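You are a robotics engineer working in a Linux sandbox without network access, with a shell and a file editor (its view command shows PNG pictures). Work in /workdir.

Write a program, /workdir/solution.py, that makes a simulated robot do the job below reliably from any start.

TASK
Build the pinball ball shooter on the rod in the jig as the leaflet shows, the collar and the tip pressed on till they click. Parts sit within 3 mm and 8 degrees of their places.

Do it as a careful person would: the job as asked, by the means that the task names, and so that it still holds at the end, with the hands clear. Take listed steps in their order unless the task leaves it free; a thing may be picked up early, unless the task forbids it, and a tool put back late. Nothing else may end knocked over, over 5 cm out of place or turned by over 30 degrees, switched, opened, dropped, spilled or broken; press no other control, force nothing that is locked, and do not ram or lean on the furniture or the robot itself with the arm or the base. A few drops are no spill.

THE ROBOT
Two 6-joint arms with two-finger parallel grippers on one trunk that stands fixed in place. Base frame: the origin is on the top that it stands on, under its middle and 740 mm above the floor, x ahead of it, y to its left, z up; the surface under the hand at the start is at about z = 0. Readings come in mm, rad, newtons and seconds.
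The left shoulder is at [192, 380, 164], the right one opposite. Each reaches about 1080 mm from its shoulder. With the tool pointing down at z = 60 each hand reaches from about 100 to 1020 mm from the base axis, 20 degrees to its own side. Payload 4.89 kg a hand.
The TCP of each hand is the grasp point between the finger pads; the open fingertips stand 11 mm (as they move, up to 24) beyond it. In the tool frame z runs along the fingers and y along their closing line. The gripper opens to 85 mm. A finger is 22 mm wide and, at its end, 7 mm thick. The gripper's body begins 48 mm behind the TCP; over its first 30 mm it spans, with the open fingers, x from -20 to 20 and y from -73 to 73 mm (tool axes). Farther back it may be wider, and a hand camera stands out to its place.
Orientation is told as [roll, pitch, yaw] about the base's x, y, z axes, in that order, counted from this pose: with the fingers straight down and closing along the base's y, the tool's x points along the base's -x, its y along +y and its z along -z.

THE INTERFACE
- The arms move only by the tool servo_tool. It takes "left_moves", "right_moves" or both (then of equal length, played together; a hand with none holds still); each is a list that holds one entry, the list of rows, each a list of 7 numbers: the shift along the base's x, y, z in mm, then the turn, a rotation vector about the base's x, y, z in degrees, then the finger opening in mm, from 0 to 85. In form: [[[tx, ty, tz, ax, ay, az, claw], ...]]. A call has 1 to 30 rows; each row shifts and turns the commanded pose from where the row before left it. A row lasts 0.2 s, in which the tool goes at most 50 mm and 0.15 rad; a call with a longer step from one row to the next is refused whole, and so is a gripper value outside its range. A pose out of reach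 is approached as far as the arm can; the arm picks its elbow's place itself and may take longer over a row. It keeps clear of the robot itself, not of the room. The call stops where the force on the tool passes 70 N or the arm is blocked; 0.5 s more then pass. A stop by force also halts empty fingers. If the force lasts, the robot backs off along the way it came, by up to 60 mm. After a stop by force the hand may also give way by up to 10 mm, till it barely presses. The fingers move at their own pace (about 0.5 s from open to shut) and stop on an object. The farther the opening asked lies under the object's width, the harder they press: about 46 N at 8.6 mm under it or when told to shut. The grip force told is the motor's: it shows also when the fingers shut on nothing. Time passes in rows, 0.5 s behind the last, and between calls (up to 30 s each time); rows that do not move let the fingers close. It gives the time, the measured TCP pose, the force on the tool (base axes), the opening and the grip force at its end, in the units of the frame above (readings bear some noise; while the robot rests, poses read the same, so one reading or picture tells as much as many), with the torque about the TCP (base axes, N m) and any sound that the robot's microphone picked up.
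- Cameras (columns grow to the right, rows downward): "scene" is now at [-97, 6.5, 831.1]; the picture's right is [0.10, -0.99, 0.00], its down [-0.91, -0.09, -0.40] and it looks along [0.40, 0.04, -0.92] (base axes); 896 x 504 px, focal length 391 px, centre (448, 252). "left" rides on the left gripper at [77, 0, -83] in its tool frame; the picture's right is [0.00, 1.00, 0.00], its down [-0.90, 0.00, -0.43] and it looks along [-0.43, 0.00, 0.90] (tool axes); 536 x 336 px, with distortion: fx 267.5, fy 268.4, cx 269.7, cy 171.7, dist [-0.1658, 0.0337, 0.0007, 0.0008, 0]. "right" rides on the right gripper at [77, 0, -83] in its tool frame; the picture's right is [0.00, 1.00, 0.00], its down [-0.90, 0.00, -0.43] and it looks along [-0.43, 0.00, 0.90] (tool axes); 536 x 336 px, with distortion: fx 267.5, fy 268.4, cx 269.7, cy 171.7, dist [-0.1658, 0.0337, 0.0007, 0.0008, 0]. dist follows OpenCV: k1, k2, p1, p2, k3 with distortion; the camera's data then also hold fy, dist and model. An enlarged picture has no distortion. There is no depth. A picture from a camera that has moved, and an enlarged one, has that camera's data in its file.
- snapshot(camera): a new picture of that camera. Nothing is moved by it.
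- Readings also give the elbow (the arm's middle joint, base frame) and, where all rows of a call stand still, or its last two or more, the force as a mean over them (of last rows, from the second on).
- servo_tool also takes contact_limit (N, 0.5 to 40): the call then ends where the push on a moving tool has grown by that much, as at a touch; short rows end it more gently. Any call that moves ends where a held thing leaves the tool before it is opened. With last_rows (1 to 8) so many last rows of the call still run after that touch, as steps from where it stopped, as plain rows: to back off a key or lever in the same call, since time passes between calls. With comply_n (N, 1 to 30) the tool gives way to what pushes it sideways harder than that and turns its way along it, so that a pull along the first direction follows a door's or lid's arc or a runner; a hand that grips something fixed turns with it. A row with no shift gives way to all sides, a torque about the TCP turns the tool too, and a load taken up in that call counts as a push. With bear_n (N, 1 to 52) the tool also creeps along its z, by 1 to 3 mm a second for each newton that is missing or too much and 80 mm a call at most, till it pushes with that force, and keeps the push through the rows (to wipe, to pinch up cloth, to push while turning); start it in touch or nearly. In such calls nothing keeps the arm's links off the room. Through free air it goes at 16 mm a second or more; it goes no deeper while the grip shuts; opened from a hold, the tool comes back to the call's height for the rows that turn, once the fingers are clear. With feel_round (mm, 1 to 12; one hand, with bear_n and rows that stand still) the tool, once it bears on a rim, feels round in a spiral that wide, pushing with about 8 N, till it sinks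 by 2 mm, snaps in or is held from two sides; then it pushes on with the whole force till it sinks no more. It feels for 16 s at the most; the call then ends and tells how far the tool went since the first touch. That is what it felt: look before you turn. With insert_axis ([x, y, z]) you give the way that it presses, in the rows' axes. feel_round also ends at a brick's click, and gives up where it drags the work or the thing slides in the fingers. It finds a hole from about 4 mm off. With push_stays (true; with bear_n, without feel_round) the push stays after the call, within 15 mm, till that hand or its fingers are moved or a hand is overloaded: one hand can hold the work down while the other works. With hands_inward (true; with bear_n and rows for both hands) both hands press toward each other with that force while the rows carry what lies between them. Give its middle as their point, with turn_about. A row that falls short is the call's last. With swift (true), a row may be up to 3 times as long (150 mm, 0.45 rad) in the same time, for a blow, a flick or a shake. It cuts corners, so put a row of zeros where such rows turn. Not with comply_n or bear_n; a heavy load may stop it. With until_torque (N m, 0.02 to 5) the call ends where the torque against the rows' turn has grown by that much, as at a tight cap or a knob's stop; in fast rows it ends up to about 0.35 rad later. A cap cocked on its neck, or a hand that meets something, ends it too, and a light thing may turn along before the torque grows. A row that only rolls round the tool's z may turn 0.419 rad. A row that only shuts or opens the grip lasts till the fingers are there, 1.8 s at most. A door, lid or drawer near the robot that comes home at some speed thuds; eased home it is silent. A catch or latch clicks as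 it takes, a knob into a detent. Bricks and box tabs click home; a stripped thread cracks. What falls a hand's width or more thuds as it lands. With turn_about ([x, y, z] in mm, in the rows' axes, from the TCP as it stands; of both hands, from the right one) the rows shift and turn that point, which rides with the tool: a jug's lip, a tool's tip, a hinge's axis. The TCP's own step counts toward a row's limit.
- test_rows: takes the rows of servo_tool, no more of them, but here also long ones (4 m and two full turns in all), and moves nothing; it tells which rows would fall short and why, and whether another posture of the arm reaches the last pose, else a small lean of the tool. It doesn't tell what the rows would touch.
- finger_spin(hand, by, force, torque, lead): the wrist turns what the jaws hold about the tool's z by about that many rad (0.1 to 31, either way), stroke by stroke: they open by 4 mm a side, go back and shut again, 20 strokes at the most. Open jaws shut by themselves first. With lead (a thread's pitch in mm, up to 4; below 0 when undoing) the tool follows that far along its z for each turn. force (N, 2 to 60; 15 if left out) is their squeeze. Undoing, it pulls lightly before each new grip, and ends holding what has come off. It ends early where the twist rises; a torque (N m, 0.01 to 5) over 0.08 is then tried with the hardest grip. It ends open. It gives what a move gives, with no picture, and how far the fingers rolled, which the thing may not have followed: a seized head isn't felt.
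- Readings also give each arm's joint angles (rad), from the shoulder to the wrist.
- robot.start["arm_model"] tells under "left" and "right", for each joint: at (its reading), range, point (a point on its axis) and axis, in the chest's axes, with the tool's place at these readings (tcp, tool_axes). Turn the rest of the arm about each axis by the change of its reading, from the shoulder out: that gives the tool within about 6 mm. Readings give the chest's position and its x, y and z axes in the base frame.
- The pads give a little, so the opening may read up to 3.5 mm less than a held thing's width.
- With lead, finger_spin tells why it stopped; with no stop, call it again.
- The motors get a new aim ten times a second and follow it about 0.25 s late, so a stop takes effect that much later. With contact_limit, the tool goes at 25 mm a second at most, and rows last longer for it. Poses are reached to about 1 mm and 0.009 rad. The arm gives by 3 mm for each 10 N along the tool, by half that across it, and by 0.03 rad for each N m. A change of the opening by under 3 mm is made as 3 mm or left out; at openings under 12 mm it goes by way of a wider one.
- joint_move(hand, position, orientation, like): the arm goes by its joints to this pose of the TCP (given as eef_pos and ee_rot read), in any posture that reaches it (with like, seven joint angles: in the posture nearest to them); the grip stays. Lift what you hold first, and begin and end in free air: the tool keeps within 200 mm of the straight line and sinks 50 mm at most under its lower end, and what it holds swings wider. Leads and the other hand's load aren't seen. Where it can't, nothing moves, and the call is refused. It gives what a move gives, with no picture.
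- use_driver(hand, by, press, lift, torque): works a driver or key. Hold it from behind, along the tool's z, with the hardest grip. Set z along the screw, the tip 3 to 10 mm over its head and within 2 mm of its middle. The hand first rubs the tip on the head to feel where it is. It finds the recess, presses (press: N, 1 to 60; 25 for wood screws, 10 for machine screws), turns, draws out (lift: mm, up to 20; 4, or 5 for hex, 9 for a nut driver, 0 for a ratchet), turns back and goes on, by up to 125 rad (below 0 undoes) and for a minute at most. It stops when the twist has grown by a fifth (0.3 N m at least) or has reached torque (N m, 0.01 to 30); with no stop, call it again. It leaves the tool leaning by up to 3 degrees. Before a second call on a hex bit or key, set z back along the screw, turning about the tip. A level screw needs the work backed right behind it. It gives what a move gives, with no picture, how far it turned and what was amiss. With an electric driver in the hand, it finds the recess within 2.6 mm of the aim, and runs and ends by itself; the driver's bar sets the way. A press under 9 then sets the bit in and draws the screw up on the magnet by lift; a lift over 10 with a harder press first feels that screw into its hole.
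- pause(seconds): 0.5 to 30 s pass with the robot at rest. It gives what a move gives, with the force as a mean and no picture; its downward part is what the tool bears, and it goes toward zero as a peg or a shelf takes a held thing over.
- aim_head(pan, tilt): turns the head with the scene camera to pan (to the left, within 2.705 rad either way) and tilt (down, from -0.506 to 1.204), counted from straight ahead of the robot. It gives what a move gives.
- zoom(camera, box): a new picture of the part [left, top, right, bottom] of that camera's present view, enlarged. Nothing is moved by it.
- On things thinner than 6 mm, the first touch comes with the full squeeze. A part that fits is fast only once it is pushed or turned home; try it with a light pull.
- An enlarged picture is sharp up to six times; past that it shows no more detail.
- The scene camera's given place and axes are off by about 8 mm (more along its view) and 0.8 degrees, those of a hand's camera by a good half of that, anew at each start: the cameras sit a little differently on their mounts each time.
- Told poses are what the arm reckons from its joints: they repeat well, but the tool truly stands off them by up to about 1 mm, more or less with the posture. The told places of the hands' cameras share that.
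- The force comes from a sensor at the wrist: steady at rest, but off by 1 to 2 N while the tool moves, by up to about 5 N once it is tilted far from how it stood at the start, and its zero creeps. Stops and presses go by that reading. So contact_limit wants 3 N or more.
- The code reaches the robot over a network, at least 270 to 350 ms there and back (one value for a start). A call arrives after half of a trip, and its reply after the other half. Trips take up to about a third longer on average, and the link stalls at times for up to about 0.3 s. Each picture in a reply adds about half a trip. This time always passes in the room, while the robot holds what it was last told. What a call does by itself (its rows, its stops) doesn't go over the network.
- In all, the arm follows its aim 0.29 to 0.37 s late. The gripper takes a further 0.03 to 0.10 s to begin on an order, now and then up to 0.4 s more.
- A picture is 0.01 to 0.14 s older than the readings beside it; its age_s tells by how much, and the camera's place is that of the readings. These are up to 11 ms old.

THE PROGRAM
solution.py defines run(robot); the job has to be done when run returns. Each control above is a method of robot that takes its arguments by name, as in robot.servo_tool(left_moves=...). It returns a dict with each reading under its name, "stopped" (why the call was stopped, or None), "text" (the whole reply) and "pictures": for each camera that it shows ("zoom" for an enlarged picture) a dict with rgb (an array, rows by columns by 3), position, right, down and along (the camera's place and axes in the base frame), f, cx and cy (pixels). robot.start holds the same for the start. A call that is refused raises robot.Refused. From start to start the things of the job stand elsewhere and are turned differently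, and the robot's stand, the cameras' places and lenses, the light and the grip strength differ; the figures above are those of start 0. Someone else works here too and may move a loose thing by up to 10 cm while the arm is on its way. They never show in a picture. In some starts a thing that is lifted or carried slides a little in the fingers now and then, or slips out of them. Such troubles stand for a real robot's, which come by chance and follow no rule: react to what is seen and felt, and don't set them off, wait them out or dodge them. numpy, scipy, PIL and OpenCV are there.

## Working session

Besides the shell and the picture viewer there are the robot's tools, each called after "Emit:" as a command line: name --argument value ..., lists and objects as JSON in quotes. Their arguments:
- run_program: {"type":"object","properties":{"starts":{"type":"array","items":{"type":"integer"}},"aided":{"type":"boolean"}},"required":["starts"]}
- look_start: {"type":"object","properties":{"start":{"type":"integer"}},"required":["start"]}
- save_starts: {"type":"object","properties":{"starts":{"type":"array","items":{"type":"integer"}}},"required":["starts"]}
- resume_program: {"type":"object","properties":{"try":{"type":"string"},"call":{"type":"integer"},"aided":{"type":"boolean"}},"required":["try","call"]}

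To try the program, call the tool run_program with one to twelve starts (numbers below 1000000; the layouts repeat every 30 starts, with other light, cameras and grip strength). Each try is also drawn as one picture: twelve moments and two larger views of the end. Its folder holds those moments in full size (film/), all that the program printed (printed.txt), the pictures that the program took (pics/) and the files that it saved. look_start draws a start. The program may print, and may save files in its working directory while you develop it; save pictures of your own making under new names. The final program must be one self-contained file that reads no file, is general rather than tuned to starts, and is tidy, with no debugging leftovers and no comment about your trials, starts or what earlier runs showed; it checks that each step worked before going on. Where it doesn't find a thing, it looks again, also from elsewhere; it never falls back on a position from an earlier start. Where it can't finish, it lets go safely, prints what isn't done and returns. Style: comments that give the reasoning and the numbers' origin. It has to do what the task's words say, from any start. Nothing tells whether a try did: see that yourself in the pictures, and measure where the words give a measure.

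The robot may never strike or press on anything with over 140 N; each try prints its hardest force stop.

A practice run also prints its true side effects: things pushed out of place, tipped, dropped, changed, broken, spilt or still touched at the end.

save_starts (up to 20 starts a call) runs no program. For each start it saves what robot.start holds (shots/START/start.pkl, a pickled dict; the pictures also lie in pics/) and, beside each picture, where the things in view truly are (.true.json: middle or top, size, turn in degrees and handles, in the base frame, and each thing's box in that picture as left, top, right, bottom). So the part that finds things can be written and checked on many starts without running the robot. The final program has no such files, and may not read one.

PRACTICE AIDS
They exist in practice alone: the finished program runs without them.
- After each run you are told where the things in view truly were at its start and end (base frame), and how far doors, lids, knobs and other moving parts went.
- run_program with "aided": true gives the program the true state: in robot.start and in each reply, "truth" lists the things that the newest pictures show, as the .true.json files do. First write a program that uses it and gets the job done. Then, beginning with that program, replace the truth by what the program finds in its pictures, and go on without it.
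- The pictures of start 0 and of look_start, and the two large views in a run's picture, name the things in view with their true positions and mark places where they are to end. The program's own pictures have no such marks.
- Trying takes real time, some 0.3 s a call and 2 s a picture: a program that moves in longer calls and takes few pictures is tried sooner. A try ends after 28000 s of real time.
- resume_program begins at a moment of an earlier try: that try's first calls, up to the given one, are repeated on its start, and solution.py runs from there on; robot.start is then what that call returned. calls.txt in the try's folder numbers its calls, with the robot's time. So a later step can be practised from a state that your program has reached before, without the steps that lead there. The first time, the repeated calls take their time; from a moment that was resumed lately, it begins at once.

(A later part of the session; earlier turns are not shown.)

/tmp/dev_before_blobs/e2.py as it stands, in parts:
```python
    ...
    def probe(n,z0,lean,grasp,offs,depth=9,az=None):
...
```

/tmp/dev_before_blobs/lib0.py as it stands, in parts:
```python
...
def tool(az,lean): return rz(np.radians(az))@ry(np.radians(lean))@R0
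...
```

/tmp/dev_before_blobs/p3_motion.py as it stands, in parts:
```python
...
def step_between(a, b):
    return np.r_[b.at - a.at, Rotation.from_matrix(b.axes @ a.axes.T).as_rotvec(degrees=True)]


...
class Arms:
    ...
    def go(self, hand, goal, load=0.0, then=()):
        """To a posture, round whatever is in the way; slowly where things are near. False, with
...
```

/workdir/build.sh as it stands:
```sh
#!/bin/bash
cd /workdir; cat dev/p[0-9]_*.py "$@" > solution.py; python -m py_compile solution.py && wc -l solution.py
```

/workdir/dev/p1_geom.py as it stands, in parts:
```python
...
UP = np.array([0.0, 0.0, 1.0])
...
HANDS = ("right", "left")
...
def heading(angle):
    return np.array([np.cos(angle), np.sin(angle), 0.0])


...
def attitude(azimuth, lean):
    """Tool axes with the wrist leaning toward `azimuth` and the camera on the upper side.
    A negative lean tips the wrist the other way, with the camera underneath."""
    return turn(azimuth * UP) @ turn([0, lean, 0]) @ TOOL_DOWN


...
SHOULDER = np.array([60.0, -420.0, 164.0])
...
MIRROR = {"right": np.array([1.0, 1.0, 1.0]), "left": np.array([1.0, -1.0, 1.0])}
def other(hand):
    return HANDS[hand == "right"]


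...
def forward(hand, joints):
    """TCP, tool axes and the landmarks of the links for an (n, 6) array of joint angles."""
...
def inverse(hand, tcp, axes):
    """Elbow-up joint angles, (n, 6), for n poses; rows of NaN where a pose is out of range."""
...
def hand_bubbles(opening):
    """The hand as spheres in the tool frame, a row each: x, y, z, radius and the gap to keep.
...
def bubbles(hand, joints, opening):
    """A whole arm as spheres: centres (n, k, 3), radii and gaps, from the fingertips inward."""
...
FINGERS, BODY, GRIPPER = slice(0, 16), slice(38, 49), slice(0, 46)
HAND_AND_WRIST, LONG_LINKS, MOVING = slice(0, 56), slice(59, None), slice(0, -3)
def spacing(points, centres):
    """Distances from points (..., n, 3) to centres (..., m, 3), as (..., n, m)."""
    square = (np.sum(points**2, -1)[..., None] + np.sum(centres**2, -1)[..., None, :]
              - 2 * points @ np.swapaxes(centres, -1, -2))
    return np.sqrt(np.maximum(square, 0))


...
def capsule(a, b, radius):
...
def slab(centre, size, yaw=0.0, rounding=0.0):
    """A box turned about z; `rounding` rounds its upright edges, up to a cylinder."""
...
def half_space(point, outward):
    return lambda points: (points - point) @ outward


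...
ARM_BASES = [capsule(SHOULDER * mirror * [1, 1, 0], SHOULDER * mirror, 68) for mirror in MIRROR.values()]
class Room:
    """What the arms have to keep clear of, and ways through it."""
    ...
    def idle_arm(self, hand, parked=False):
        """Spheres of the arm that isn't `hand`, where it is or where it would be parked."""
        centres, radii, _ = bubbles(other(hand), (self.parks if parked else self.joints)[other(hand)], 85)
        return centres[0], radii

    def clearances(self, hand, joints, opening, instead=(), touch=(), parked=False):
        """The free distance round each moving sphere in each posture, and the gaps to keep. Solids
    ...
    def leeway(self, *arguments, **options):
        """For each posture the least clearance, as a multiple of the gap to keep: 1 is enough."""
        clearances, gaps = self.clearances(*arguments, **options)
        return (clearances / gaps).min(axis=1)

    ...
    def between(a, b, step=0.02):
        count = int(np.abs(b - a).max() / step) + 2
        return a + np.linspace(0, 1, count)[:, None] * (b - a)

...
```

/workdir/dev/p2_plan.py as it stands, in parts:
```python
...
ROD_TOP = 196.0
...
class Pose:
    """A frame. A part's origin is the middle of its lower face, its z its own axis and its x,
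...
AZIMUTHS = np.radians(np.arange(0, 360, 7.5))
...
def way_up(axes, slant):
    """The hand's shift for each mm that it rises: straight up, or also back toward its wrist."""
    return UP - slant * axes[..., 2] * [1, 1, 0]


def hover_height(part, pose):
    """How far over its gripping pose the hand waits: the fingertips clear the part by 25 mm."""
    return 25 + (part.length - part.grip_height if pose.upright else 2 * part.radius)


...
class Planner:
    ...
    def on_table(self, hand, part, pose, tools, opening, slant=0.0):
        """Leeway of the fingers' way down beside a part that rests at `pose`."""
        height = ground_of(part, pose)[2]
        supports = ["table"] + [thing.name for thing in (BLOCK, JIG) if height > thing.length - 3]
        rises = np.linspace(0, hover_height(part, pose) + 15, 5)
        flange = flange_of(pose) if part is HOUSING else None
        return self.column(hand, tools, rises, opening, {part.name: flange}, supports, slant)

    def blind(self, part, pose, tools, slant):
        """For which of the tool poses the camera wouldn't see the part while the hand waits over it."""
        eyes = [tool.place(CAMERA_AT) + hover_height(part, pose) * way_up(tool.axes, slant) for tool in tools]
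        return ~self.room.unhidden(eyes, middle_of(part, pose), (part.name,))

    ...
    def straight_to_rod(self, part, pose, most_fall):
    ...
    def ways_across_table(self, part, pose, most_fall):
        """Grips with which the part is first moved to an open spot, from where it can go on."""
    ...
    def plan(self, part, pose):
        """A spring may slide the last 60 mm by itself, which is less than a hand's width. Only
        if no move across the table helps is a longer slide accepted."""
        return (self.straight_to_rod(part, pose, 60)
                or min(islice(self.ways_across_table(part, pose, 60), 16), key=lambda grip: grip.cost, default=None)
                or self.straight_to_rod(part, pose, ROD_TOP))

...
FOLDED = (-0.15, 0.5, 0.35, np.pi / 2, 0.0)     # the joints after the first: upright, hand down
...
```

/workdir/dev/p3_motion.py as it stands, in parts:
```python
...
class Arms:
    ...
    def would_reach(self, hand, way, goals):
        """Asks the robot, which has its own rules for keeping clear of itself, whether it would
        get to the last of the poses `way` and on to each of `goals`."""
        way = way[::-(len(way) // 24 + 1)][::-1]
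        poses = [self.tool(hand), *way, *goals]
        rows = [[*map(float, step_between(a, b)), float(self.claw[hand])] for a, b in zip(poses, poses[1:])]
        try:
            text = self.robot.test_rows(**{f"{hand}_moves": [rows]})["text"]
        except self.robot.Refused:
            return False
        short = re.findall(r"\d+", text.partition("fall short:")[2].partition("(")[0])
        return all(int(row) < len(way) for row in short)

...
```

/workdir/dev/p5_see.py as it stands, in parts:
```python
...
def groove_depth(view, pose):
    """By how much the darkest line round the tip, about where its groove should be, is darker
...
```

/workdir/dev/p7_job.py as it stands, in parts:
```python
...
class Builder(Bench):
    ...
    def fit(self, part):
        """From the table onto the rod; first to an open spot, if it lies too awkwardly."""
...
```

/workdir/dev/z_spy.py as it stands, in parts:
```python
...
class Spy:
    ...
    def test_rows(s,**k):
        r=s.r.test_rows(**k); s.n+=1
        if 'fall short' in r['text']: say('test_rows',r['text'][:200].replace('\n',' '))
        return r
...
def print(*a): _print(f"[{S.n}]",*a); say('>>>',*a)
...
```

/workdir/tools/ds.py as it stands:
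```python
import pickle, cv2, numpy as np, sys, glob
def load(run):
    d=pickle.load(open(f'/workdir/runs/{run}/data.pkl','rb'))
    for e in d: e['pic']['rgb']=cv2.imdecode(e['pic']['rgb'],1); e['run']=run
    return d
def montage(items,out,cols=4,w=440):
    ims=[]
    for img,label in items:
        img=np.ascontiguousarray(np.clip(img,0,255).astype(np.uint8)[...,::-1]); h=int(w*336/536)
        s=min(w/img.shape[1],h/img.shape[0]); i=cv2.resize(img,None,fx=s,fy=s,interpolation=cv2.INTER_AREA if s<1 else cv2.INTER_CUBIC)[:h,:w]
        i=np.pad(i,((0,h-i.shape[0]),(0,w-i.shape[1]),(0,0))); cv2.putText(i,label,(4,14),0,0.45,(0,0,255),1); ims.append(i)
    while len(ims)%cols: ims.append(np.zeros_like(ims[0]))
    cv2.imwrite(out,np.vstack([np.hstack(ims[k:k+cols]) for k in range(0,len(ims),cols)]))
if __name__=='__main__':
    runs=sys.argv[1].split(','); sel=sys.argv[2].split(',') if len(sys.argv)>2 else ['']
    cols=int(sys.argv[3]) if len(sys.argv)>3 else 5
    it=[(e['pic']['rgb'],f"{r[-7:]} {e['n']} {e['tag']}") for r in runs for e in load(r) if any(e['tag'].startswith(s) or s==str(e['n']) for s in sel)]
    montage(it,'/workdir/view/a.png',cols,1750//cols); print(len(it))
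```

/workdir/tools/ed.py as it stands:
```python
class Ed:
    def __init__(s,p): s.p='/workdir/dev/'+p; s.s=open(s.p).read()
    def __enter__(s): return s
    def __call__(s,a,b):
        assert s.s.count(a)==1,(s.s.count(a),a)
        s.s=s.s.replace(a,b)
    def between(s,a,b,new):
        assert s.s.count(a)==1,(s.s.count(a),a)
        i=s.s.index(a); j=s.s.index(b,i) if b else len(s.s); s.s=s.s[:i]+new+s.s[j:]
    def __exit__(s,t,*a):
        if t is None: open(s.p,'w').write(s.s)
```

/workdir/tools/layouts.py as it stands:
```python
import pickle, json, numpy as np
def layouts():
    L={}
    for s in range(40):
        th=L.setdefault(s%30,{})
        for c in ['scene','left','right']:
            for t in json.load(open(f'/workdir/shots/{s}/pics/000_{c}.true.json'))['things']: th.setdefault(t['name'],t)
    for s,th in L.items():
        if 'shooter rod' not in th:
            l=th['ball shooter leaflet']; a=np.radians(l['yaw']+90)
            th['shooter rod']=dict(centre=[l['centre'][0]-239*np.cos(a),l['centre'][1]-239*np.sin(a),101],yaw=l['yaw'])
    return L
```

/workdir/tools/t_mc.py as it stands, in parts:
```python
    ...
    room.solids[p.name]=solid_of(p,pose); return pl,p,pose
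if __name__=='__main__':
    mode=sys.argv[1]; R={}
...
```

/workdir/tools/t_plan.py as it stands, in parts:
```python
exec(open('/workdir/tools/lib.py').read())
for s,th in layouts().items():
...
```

View /workdir/view/a.png

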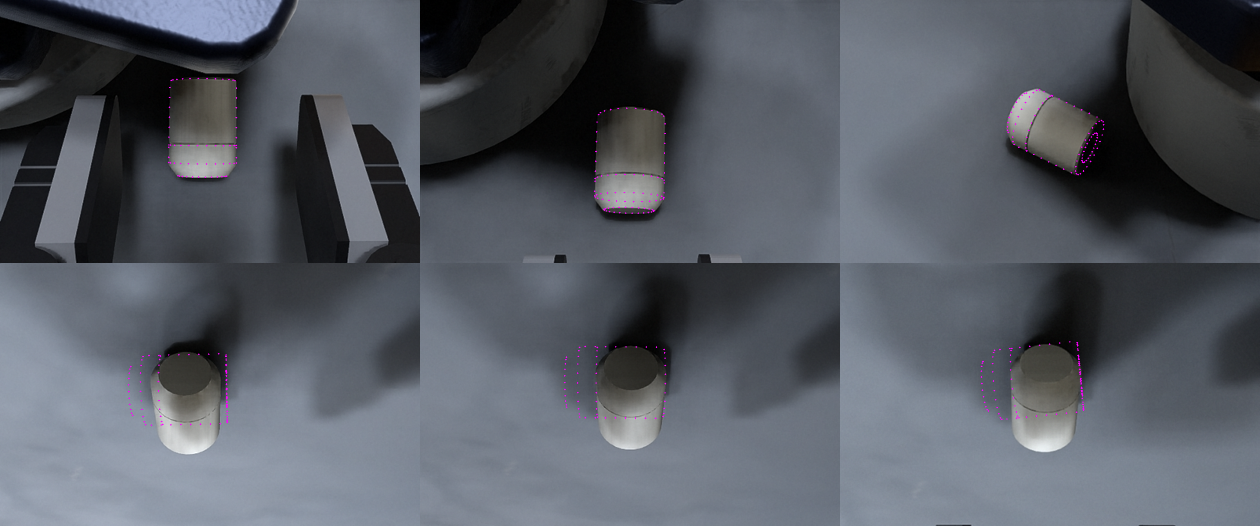

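```bash
cd /workdir && python - <<'EOF'
import sys; sys.path.insert(0,'tools')
from ed import Ed
with Ed('p7_job.py') as r:
    r('            if seen.merit < 1:\n','            if seen.merit < 0.65:       # the hand\'s shadow weakens its edges; bare ground gives under 0.4\n')
with Ed('p5_see.py') as r:
    r('fit[1] + 3 * max(groove_depth(view, fit[0]), 0))','fit[1] + 3 * np.clip(groove_depth(view, fit[0]), 0, 0.08))')
EOF
cat > dev/z_probe.py <<'EOF'

import pickle
def run(robot):
    b=Builder(robot); room,arms=b.room,b.arms; rng=np.random.default_rng(1); out=[]
    room.solids["unseen"] = half_space(280 * UP, UP)
    for h in HANDS: arms.go(h,np.array([room.joints[h][0],*FOLDED[:4],room.joints[h][5]]))
    for hand in HANDS:
        o=other(hand)
        if not arms.go(o,np.array([1.4 if o=='left' else -1.6,*FOLDED])*[1,1,1,1,1,1]): print('no park')
        t=Pose(np.array([330.,220,380]),attitude(0,0))
        for az in AZIMUTHS[::4]:
            j=inverse(hand,t.at,attitude(az,0))[0]
            if abs(j[5])<0.5 and arms.go(hand,j): break
        j0=room.joints[hand].copy(); U=room.solids.pop('unseen'); print(hand,room.joints)
        for kind,n in (('base',260),('trunk',140)):
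            k=0
            while k<n:
                c=np.array([60.,420,0]) if kind=='base' else np.zeros(3); d=heading(np.radians(rng.uniform(-130,30) if kind=='base' else rng.uniform(-110,110)))
                ax=attitude(rng.uniform(0,7),np.radians(rng.uniform(-48,48))); z=rng.uniform(15,110); op=float(rng.choice([22,34]))
                rs=np.arange(380,40,-3.); J=inverse(hand,c+rs[:,None]*d+z*UP,ax)
                cl=room.clearances(hand,J,op,{'table':None})[0].min(axis=1); ok=np.nonzero(cl<52)[0]
                if not len(ok) or ok[0]==0 or ok[0]+21>len(rs): continue
                J=J[ok[0]:ok[0]+21]
                if np.isnan(J).any(): continue
                tr=j0+np.linspace(0,1,10)[1:-1,None]*(J[0]-j0)
                if room.clearances(hand,tr,op,{'table':None})[0].min()<45: continue
                P=[arms.tool(hand)]+[Pose(*p) for p in zip(*forward(hand,np.vstack([tr,J]))[:2])]
                rows=[[*map(float,step_between(a,c_)),op] for a,c_ in zip(P,P[1:])]
                try: text=robot.test_rows(**{f'{hand}_moves':[rows]})['text']
                except robot.Refused as e: continue
                k+=1; out.append(dict(hand=hand,kind=kind,J=J,op=op,text=text,idle=room.joints[o].copy()))
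        room.solids['unseen']=U
    pickle.dump(out,open('probe.pkl','wb'))
EOF
./build.sh dev/z_probe.py
```

```text
1810 solution.py
```

Emit:
run_program --starts '[4]' --aided true

```text
start 4: the program ran to its end; ended at 288 s after 812 calls; force stops 0; side effects: none; picture: runs/028_start4/film.png
truly, at the start (base frame, mm): short barrel spring middle [183.0, 204.0, 10.0], turned -93.0 degrees; shooter housing middle [192.0, -227.0, 23.0], turned -54.0 degrees; long shooter spring middle [191.0, 346.0, 44.0], turned -41.0 degrees; brass shooter collar middle [126.0, 281.0, 5.0], turned -151.0 degrees; white shooter tip middle [227.0, -104.0, 8.0], turned -72.0 degrees; ball shooter leaflet middle [466.0, 122.0, 133.0], turned -78.0 degrees; shooter rod middle [232.0, 74.0, 101.0], turned -78.0 degrees; spring peg block middle [228.0, 313.0, 10.0], turned -41.0 degrees; playfield leaflet middle [345.0, 812.0, 133.0], turned -78.0 degrees
truly, at the end (base frame, mm): short barrel spring middle [183.0, 204.0, 10.0], turned -93.0 degrees; shooter housing middle [192.0, -227.0, 23.0], turned -54.0 degrees; long shooter spring middle [191.0, 346.0, 44.0], turned -41.0 degrees; brass shooter collar middle [126.0, 281.0, 5.0], turned -151.0 degrees; white shooter tip middle [227.0, -104.0, 8.0], turned -72.0 degrees; ball shooter leaflet middle [466.0, 122.0, 133.0], turned -78.0 degrees; shooter rod middle [232.0, 74.0, 101.0], turned -78.0 degrees; spring peg block middle [228.0, 313.0, 10.0], turned -41.0 degrees
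right {'right': array([0.977, 0.485, 0.874, 1.358, 1.569, 0.447]), 'left': array([ 1.391, -0.147,  0.492,  0.342,  1.567, -0.007])}
left {'right': array([-1.6  , -0.15 ,  0.501,  0.354,  1.571, -0.002]), 'left': array([ 0.234, -0.429,  1.815,  1.386,  1.574,  0.232])}
```

```bash
cd /workdir && cat > /tmp/p.py <<'EOF'
exec(open('/workdir/tools/lib.py').read())
D=pickle.load(open('/workdir/runs/028_start4/probe.pkl','rb')); room=Room(); del room.solids['table']
G=dict(pad=range(0,4),fing=range(4,16),outer=range(16,32),inner=range(32,38),palm=range(38,40),cam=range(40,42),back=range(42,44),wrist=range(44,49),links=range(49,99))
print(len(hand_bubbles(30)))
for e in D:
    rows=[int(x) for x in re.findall(r"\d+", e['text'].partition("fall short:")[2].partition("(")[0])]
    e['first']=min(rows)-9 if rows else None; e['rows']=rows
    room.joints={other(e['hand']):e['idle']}; e['cl']=room.clearances(e['hand'],e['J'],e['op'])[0]
if __name__=='__main__':
  print(Counter((e['hand'],e['kind'],'never' if e['first'] is None else 'early' if e['first']<=0 else 'ok') for e in D))
  print(Counter(re.sub(r'[\d.]+','',e['text'].partition('(')[2].partition(';')[0]) for e in D))
  for key in product(HANDS,('base','trunk')):
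    R={}
    for e in D:
        if (e['hand'],e['kind'])==key and e['first'] and e['first']>0:
            c=e['cl'][e['first']]; R.setdefault(next(g for g in G if c.argmin() in G[g]),[]).append(c.min())
    print(key,{g:(len(v),np.percentile(v,[5,50,95]).round().astype(int).tolist()) for g,v in R.items()})
EOF
python /tmp/p.py
```

```text
49
Counter({('left', 'base', 'ok'): 188, ('right', 'trunk', 'never'): 139, ('left', 'trunk', 'never'): 139, ('right', 'base', 'ok'): 131, ('right', 'base', 'never'): 128, ('left', 'base', 'never'): 72, ('right', 'base', 'early'): 1, ('right', 'trunk', 'ok'): 1, ('left', 'trunk', 'ok'): 1})
Counter({'': 478, "row : the arm would meet the robot's body": 267, 'row : the arm would meet the other arm': 55})
('right', 'base') {'cam': (33, [-1, 8, 27]), 'outer': (60, [13, 26, 42]), 'pad': (13, [2, 12, 38]), 'links': (5, [25, 33, 37]), 'fing': (3, [8, 35, 47]), 'wrist': (4, [7, 10, 14]), 'back': (13, [2, 10, 27])}
('right', 'trunk') {'outer': (1, [-2, -2, -2])}
('left', 'base') {'pad': (20, [-5, 5, 35]), 'outer': (76, [0, 13, 23]), 'cam': (75, [-8, -2, 10]), 'back': (10, [0, 5, 10]), 'links': (7, [-28, -16, -3])}
('left', 'trunk') {'outer': (1, [-3, -3, -3])}
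```

```bash
cd /workdir && cat > /tmp/q.py <<'EOF'
__name__='x'; exec(open('/tmp/p.py').read())
base=capsule([60,420,0],[60,420,164],0)
P=np.array([(x,y,z) for x in (-30,-15,0,15,30,50,77) for y in (0,15,30,45) for z in range(20,-221,-15)],float)
for hand in HANDS:
    OK,BAD=[],[]
    for e in D:
        if e['hand']!=hand or e['kind']!='base' or (e['first'] is not None and e['first']<=0) or 'other arm' in e['text']: continue
        t,ax,_=forward(hand,e['J']); d=np.minimum(*(base(t[:,None]+(P*[1,s,1])@ax.transpose(0,2,1)) for s in (1,-1)))
        if e['first'] is None: OK.append(d.min(0))
        else: OK.append(d[:e['first']].min(0)); BAD.append(d[e['first']])
    OK,BAD=np.array(OK),np.array(BAD); R=np.percentile(OK,1,axis=0); left=np.ones(len(BAD),bool); print(hand,len(OK),len(BAD))
    print('  axis',[(int(p[2]),int(r)) for p,r in zip(P,R) if p[0]==0 and p[1]==0])
    for _ in range(5):
        cov=(BAD<R+3)&left[:,None]; k=cov.sum(0).argmax(); left&=~cov[:,k]; print('  ',P[k],round(R[k]),cov[:,k].sum(),'left',left.sum())
EOF
python /tmp/q.py
```

```text
49
right 204 76
  axis [(20, 77), (5, 83), (-10, 90), (-25, 96), (-40, 103), (-55, 105), (-70, 109), (-85, 112), (-100, 115), (-115, 118), (-130, 123), (-145, 126), (-160, 132), (-175, 138), (-190, 140), (-205, 136), (-220, 133)]
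   [-30.   0.  20.] 68 6 left 70
   [ -30.   45. -175.] 98 2 left 68
   [77. 15.  5.] 40 2 left 66
   [  77.   30. -115.] 75 2 left 64
   [77. 30. 20.] 29 1 left 63
left 260 188
  axis [(20, 82), (5, 91), (-10, 101), (-25, 111), (-40, 121), (-55, 132), (-70, 140), (-85, 147), (-100, 156), (-115, 164), (-130, 173), (-145, 182), (-160, 191), (-175, 200), (-190, 209), (-205, 217), (-220, 226)]
   [-30.   0.   5.] 85 8 left 180
   [ 30.  45. -70.] 111 7 left 173
   [ -30.    0. -145.] 173 5 left 168
   [15. 30. 20.] 70 3 left 165
   [  50.   45. -220.] 189 3 left 162
```

```bash
cd /workdir && cat > /tmp/q.py <<'EOF'
__name__='x'; exec(open('/tmp/p.py').read())
for op in (None,85):
  for hand in HANDS:
    R={}; OK={}
    for e in D:
        if e['hand']!=hand or e['kind']!='base' or (e['first'] is not None and e['first']<=0): continue
        c,r,_=bubbles(hand,e['J'],op or e['op'])
        lc,lr,_=bubbles('left',e['J'] if hand=='left' else np.tile(e['idle'],(len(e['J']),1)),85)
        d=(spacing(c[:,:49],lc[:,-6:])-lr[-6:]); d=np.minimum(d.min(2),ARM_BASES[1](c[:,:49]))-r[:49]
        f=e['first']
        for g in list(G)[:-1]: OK.setdefault(g,[]).append(d[:f,list(G[g])].min())
        if f: R.setdefault(next(g for g in G if d[f].argmin() in G[g]),[]).append(d[f].min())
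    print(op,hand,'bad',{g:(len(v),np.percentile(v,[10,50,90]).round().astype(int).tolist()) for g,v in R.items()})
    print('       least ok',{g:round(np.percentile(v,2)) for g,v in OK.items()})
EOF
python /tmp/q.py
```

```text
49
None right bad {'cam': (33, [-3, 6, 22]), 'outer': (63, [13, 27, 38]), 'pad': (17, [2, 11, 29]), 'fing': (1, [48, 48, 48]), 'wrist': (4, [5, 8, 12]), 'back': (13, [0, 7, 25])}
       least ok {'pad': -8, 'fing': -7, 'outer': -10, 'inner': 2, 'palm': 11, 'cam': -10, 'back': 4, 'wrist': 12}
None left bad {'pad': (21, [5, 13, 32]), 'outer': (80, [14, 23, 30]), 'cam': (73, [4, 8, 15]), 'back': (12, [12, 16, 30]), 'fing': (2, [27, 35, 43])}
       least ok {'pad': 7, 'fing': 11, 'outer': -11, 'inner': 8, 'palm': 14, 'cam': -20, 'back': 19, 'wrist': 24}
85 right bad {'cam': (30, [-3, 6, 17]), 'outer': (59, [3, 13, 27]), 'pad': (26, [3, 24, 34]), 'wrist': (4, [5, 8, 12]), 'back': (11, [0, 3, 21]), 'inner': (1, [10, 10, 10])}
       least ok {'pad': -15, 'fing': -13, 'outer': -23, 'inner': -13, 'palm': 11, 'cam': -10, 'back': 4, 'wrist': 12}
85 left bad {'outer': (97, [6, 14, 19]), 'cam': (68, [4, 8, 12]), 'back': (9, [11, 14, 31]), 'pad': (12, [0, 30, 35]), 'fing': (2, [21, 25, 30])}
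       least ok {'pad': 8, 'fing': 4, 'outer': -18, 'inner': -8, 'palm': 14, 'cam': -20, 'back': 19, 'wrist': 24}
```

```bash
cd /workdir && cat > /tmp/q.py <<'EOF'
__name__='x'; exec(open('/tmp/p.py').read())
S=[e for e in D if e['kind']=='base' and (e['first'] is None or e['first']>0) and 'other arm' not in e['text']]
for e in S: e['c'],e['r'],_=bubbles(e['hand'],e['J'],e['op'])
def score(solid,hand,verbose=False):
    B,O=[],[]
    for e in S:
        if e['hand']!=hand: continue
        d=solid(e['c'][:,:49])-e['r'][:49]; d=np.stack([d[:,list(G[g])].min(1) for g in list(G)[:-1]],1)
        if e['first']: B.append(d[e['first']])
        O.append(d[:e['first']].min(0))
    B,O=np.array(B),np.array(O); m=np.percentile(O,4,axis=0); x=(B-m).min(1)
    return np.percentile(x,[50,75,90]).round(1),m.round()
for hand in HANDS:
    out=[]
    for h,H,rd in product((60,75,90),(60,100,140,180,230),(0,1)):
        p,m=score(slab([60,420,H/2],[2*h,2*h,H],0,rd*h),hand); out.append((p[1],h,H,rd,p,m))
    for o in sorted(out,key=lambda o:o[0])[:3]: print(hand,o[1:])
EOF
python /tmp/q.py
```

```text
49
right (90, 140, 0, array([ 0. ,  2.2, 10.7]), array([ -4.,  -8.,  -9., -19., -15.,  -8.,   0.,   2.]))
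right (90, 180, 0, array([ 0. ,  2.3, 13.2]), array([ -4.,  -8.,  -9., -19., -26., -21., -19., -19.]))
right (90, 230, 0, array([ 0. ,  2.3, 13.2]), array([ -4.,  -8.,  -9., -19., -31., -21., -19., -34.]))
left (90, 100, 0, array([22.9, 38.9, 48.8]), array([-4., -8.,  1., -5., 24., 53., 65., 67.]))
left (90, 140, 1, array([25.5, 38.9, 48. ]), array([-4., -7.,  9., 11., 35., 19., 50., 70.]))
left (90, 180, 1, array([24.3, 39. , 44.9]), array([-4., -7.,  8., 11., 34., -6., 37., 57.]))
```

```bash
cd /workdir && cat > /tmp/q.py <<'EOF'
__name__='x'; exec(open('/tmp/p.py').read())
S=[e for e in D if e['kind']=='base' and (e['first'] is None or e['first']>0)]
for e in S:
    e['c'],e['r'],_=bubbles(e['hand'],e['J'],e['op']); lc,lr,_=bubbles('left',e['J'] if e['hand']=='left' else np.tile(e['idle'],(len(e['J']),1)),85)
    e['arm']=(spacing(e['c'][:,:49],lc[:,-14:])-lr[-14:]).min(2)-e['r'][:49]
def ev(hand,h,H,ma,mo):
    err=[]
    for e in S:
        if e['hand']!=hand: continue
        key=(h,H)
        if key not in e: e[key]=(slab([60,420,H/2],[2*h,2*h,H])(e['c'][:,:49])-e['r'][:49]).min(1)
        arm=e['arm'].copy(); arm[:,16:32]-=mo
        bad=(e[key]<0)|(arm.min(1)<ma); p=bad.argmax() if bad.any() else 21; err.append(3*(p-(e['first'] or 21)))
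    err=np.array(err); return np.abs(err).mean().round(1),np.percentile(err,[5,25,75,95])
for hand in HANDS:
    out=[(*ev(hand,*a),a) for a in product((66,74,78,82,86),(100,140,180),(0,6,12,18),(0,8,16,24))]
    for o in sorted(out,key=lambda o:o[0])[:3]: print(hand,o)
for a in ((82,100,6,16),(82,140,6,16),(82,100,10,16)): print(a,ev('right',*a),ev('left',*a))
EOF
python /tmp/q.py
```

```text
49
right (np.float64(8.4), array([-33.,  -6.,   0.,  15.]), (74, 100, 6, 16))
right (np.float64(8.5), array([-33.,  -3.,   3.,  18.]), (66, 100, 6, 16))
right (np.float64(8.5), array([-30.3,  -3. ,   6. ,  15. ]), (74, 100, 0, 16))
left (np.float64(7.4), array([-24.,  -6.,   3.,  12.]), (66, 100, 6, 16))
left (np.float64(7.4), array([-24.,  -6.,   3.,  12.]), (66, 140, 6, 16))
left (np.float64(7.4), array([-24.,  -6.,   3.,  12.]), (66, 180, 6, 16))
(82, 100, 6, 16) (np.float64(9.6), array([-42., -12.,   0.,   9.])) (np.float64(8.2), array([-27.,  -9.,   3.,   9.]))
(82, 140, 6, 16) (np.float64(12.6), array([-48., -21.,   0.,   6.])) (np.float64(8.2), array([-27.,  -9.,   3.,   9.]))
(82, 100, 10, 16) (np.float64(10.3), array([-42., -12.,   0.,   6.])) (np.float64(8.5), array([-30., -12.,   0.,   6.]))
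```

```bash
cd /workdir && python - <<'EOF'
import sys; sys.path.insert(0,'tools')
from ed import Ed
with Ed('p1_geom.py') as r:
    r('FINGERS, BODY, GRIPPER = slice(0, 16), slice(38, 49), slice(0, 46)','FINGERS, KNUCKLES, BODY, GRIPPER = slice(0, 16), slice(16, 32), slice(38, 49), slice(0, 46)')
    r('''ARM_BASES = [capsule(SHOULDER * mirror * [1, 1, 0], SHOULDER * mirror, 68) for mirror in MIRROR.values()]
''','''ARM_BASES = [capsule(SHOULDER * mirror * [1, 1, 0], SHOULDER * mirror, 68) for mirror in MIRROR.values()]
PLINTHS = {hand: slab(SHOULDER * MIRROR[hand] * [1, 1, 0] + 50 * UP, [152, 152, 100]) for hand in HANDS}
''')
    r('''    def unhidden(self''','''    def crowding(self, hand, joints, opening):
        """A cost for postures that the robot may refuse; about 2 where it is as likely as not. As
        test_rows tells, it keeps the hand off a square plinth under the other arm, and some 6 mm
        from the links of both, the knuckles 22 mm."""
        centres, radii, _ = bubbles(hand, joints, opening)
        idle, gripper = self.idle_arm(hand, True)[0], centres[:, GRIPPER]
        gaps = np.minimum(*((spacing(gripper, arm[..., LONG_LINKS, :]) - radii[LONG_LINKS]).min(axis=2) - 6
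                            for arm in (centres, idle)))
        gaps[:, KNUCKLES] -= 16
        gaps = np.minimum(gaps, PLINTHS[other(hand)](gripper)) - radii[GRIPPER]
        return np.maximum(16 - np.nan_to_num(gaps.min(axis=1)), 0) / 8

    def unhidden(self''')
with Ed('p2_plan.py') as r:
    r.between('def crowding(tools','NO_ROD =','')
    r.between('    def column(self','    def travel_cost',
'''    @staticmethod
    def postures(hand, tools, rise=0.0, slant=0.0):
        at, axes = np.array([tool.at for tool in tools]), np.array([tool.axes for tool in tools])
        return inverse(hand, at + rise * way_up(axes, slant), axes)

    def column(self, hand, tools, rises, opening, instead, touch=(), slant=0.0):
        """Leeway (at most 3) of each tool pose when it is raised by each of `rises`."""
        least = np.full(len(tools), 3.0)
        for rise in rises:
            alive = least >= 1
            if alive.any():
                joints = self.postures(hand, tools, rise, slant)[alive]
                least[alive] = np.minimum(least[alive], self.room.leeway(hand, joints, opening, instead, touch, True))
        return least

    def crowding(self, hand, tools, opening, rise, slant=0.0):
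        return np.maximum(*(self.room.crowding(hand, self.postures(hand, tools, up, slant), opening) for up in (0, rise)))

''')
    r('''        joints = inverse(hand, np.array([t.at for t in tools]), np.array([t.axes for t in tools]))
        start = self.room.joints[hand] if start is None else start
        return 0.08 * np.nan_to_num(np.linalg.norm(joints - start, axis=1), nan=99)
''','''        start = self.room.joints[hand] if start is None else start
        return 0.08 * np.nan_to_num(np.linalg.norm(self.postures(hand, tools) - start, axis=1), nan=99)
''')
    r('''                         + 0.4 * (3 - leeway) + 0.5 * tightness + crowding(tools, opening)
                         + 2 * self.blind(part, pose, tools, slant))
''','''                         + 0.4 * (3 - leeway) + 0.5 * tightness + 2 * self.blind(part, pose, tools, slant)
                         + self.crowding(hand, tools, opening, hover_height(part, pose), slant))
''')
    r('''                fine = (self.on_table(hand, part, goal, tools, opening) >= 1) & (crowding(tools, opening) == 0)
''','''                fine = self.on_table(hand, part, goal, tools, opening) >= 1
                fine &= self.crowding(hand, tools, opening, hover_height(part, goal)) == 0
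''')
    r('cost=grip.cost + onward.cost)','cost=grip.cost + onward.cost + 1.5)')
    r.between('    def plan(self','    def choose_parks',
'''    def plan(self, part, pose):
        """The best grip, or None. A move across the table is weighed if no direct grip is good. A
        spring may slide the last 60 mm by itself, which is less than a hand's width; only if
        nothing else helps is a longer slide accepted."""
        options = list(filter(None, [self.straight_to_rod(part, pose, 60)]))
        if not options or options[0].cost > 3.5:
            options += islice(self.ways_across_table(part, pose, 60), 16)
        return min(options, key=lambda grip: grip.cost, default=None) or self.straight_to_rod(part, pose, ROD_TOP)

''')
EOF
export OMP_NUM_THREADS=1; python tools/t_plan.py 0 1 2 3 4 6 7 8 9 10 11 12 13 14 > /tmp/mc1.txt 2>&1 & python tools/t_plan.py 15 16 17 18 19 20 22 23 24 25 26 27 28 29 > /tmp/mc2.txt 2>&1; wait; cat /tmp/mc1.txt /tmp/mc2.txt | grep -E "NO|MOVE|c[2-9]\.|Err|Warn" | sed 's/ o16//g' | cut -c1-200; ./build.sh dev/z_spy.py
```

```text
 0 | sho r 32 c0.8 f35 | hou r 40 c0.3 f0 | lon r 40 c0.2 f0 | col r 32 c0.6 f0 | tip r 0 c3.1 MOVE w22 100 5s
 2 | hou r 40 c0.2 f0 | lon r 24 c0.9 f0 | col r 40 c0.2 f0 | tip r 0 c4.0 MOVE w16 61 7s
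 3 | sho l 40 c1.2 f37 | hou l 40 c0.4 f0 | lon l 40 c0.3 f0 | col l 40 c0.4 f0 | tip l 36 c4.1 MOVE w16 150 6s
12 | sho r 24 c0.9 f32 | hou r 40 c0.3 f0 | lon r 32 c0.6 f0 | col r 32 c0.5 f0 | tip l 0 c2.1 f0 4s
13 | sho r 40 c0.2 f37 | hou r 40 c0.3 f0 | lon r 40 c0.3 f0 | col r 40 c0.2 f0 | tip r -12 o6 c2.5 f0 4s
14 | sho r 24 c0.7 f32 | hou r 40 c0.3 f0 | lon r 40 c0.2 f0 | col r 40 c0.2 f0 | tip r -12 c3.4 MOVE w22 114 5s
16 | sho r 40 c0.4 f37 | hou r 32 c0.7 f0 | lon r 32 c0.6 f0 | col r 40 c0.2 f0 | tip r 0 c2.4 MOVE w16 90 7s
26 | sho r 40 c0.2 f37 | hou r 40 c0.2 f0 | lon r 40 c0.3 f0 | col r 32 c0.6 f0 | tip r 36 c3.2 MOVE w16 154 6s
27 | sho r 32 c0.6 f35 | hou r 40 c0.3 f0 | lon l 48 c1.4 f0 | col l 40 c0.2 f0 | tip l 0 c2.4 MOVE w16 49 5s
1868 solution.py
```

Emit:
run_program --starts '[58,63]' --aided true

```text
start 58: the program ran to its end; ended at 532 s after 292 calls; force stops 0; side effects: none; picture: runs/029_start58/film.png
truly, at the start (base frame, mm): short barrel spring middle [413.0, 335.0, 10.0], turned 97.0 degrees; shooter housing middle [31.0, 159.0, 23.0], turned -139.0 degrees; long shooter spring middle [299.0, 338.0, 44.0], turned -123.0 degrees; brass shooter collar middle [119.0, 313.0, 5.0], turned 134.0 degrees; white shooter tip middle [105.0, 176.0, 8.0], turned -170.0 degrees; ball shooter leaflet middle [366.0, 7.0, 133.0], turned -123.0 degrees; brass post nut middle [644.0, 725.0, 63.0], turned -123.0 degrees; scrap tray middle [454.0, 547.0, 13.0], turned -123.0 degrees; shooter rod middle [166.0, 138.0, 101.0], turned -123.0 degrees; playfield leaflet middle [768.0, 580.0, 133.0], turned -123.0 degrees; spring peg block middle [271.0, 297.0, 10.0], turned -123.0 degrees; new cover middle [671.0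, 864.0, 16.0], turned -123.0 degrees; cover rest middle [669.0, 873.0, 7.0], turned -123.0 degrees
truly, at the end (base frame, mm): short barrel spring middle [166.0, 138.0, 42.0], turned 91.0 degrees; shooter housing middle [167.0, 138.0, 74.0], turned -122.0 degrees; long shooter spring middle [167.0, 138.0, 130.0], turned -104.0 degrees; brass shooter collar middle [167.0, 138.0, 169.0], turned 116.0 degrees; white shooter tip middle [167.0, 138.0, 192.0], turned 5.0 degrees
[292] The shooter is built.

start 63: the program ran to its end; ended at 479 s after 250 calls; force stops 0; side effects: none; picture: runs/029_start63/film.png
truly, at the start (base frame, mm): short barrel spring middle [34.0, 275.0, 10.0], turned -128.0 degrees; shooter housing middle [40.0, -100.0, 23.0], turned 155.0 degrees; long shooter spring middle [249.0, 288.0, 44.0], turned -123.0 degrees; brass shooter collar middle [201.0, 372.0, 5.0], turned 119.0 degrees; white shooter tip middle [67.0, -33.0, 8.0], turned -75.0 degrees; ball shooter leaflet middle [316.0, -43.0, 133.0], turned -123.0 degrees; brass post nut middle [594.0, 675.0, 63.0], turned -123.0 degrees
truly, at the end (base frame, mm): shooter housing middle [116.0, 87.0, 74.0], turned -123.0 degrees; long shooter spring middle [116.0, 88.0, 130.0], turned -134.0 degrees; brass shooter collar middle [116.0, 88.0, 169.0], turned 116.0 degrees; white shooter tip middle [116.0, 88.0, 192.0], turned 129.0 degrees
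[250] The shooter is built.
```

```bash
cd /workdir && for r in 029_start58 029_start63; do grep -cE "test_rows" runs/$r/log.txt; grep -E "PLAN (collar|tip)|test_rows|tiles|no viewpoint" runs/$r/log.txt | sed -E 's/np.float64//g; s/hand would fall short://; s/; (another|no clear).*//; s/the arm would meet//' | cut -c1-130 | head -24; done
```

```text
2
[109 178s]   no viewpoint [ 41.2 491.5   8. ] 500
[109 178s]   no viewpoint [407.6 338.2   8. ] 500
[137 218s] surveyed ['block', 'collar', 'long spring', 'tip', 'short spring', 'housing'] tiles 12
[206 366s] PLAN collar [119.1 313.2   0. ] upright ('left', 40, 18.0, 34.0, 0.0, (1.2), None)
[219 392s] test_rows left  row 14, 15, 16 (row 14:  the robot's body; short by 9.0 mm and 0.0 rad
[219 392s] PLAN collar [119.1 313.2   0. ] upright ('left', 48, 18.0, 34.0, 0.0, (0.5), None)
[220 392s] test_rows left  row 16, 17 (row 16:  the robot's body; short by 5.0 mm and 0.0 rad
[220 392s] PLAN collar [119.1 313.2   0. ] upright ('left', 40, 18.0, 34.0, 0.0, (1.5), None)
[257 461s] PLAN tip [115.6 178.    8. ] lying ('left', -36, 16.0, 32.0, 0.0, (0.5), None)
1
[70 99s] surveyed ['block', 'tip', 'collar', 'long spring', 'housing', 'short spring'] tiles 2
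[151 272s] PLAN collar [200.9 371.6   0. ] upright ('left', 40, 18.0, 34.0, 0.0, (0.2), None)
[190 339s] PLAN tip [ 63.6 -23.2   8. ] lying ('left', 36, 16.0, 32.0, 0.0, (3.8), array([   2.3, -159. ,    8. ]))
[192 343s] test_rows left  row 18 (row 18:  the robot's body; short by 33.0 mm and 0.0 rad
[192 343s] PLAN tip [ 63.6 -23.2   8. ] lying ('right', -24, 16.0, 32.0, 0.0, (4.7), array([ -14. , -171.2,    8. ]))
[196 355s] PLAN tip [ 63.6 -23.2   8. ] lying ('right', 24, 16.0, 32.0, 0.0, (5.8), array([ -27.9, -142.6,    8. ]))
[196 355s] PLAN tip [ 63.6 -23.2   8. ] lying ('left', 48, 16.0, 32.0, 0.0, (6.4), array([ -15.9, -170.1,    8. ]))
[200 365s] PLAN tip [ 63.6 -23.2   8. ] lying ('left', 24, 16.0, 32.0, 0.0, (7.0), array([ -12.7, -162.8,    8. ]))
[212 402s] PLAN tip [ -12.7 -162.8    8. ] lying ('left', -24, 16.0, 32.0, 0.0, (0.4), None)
```

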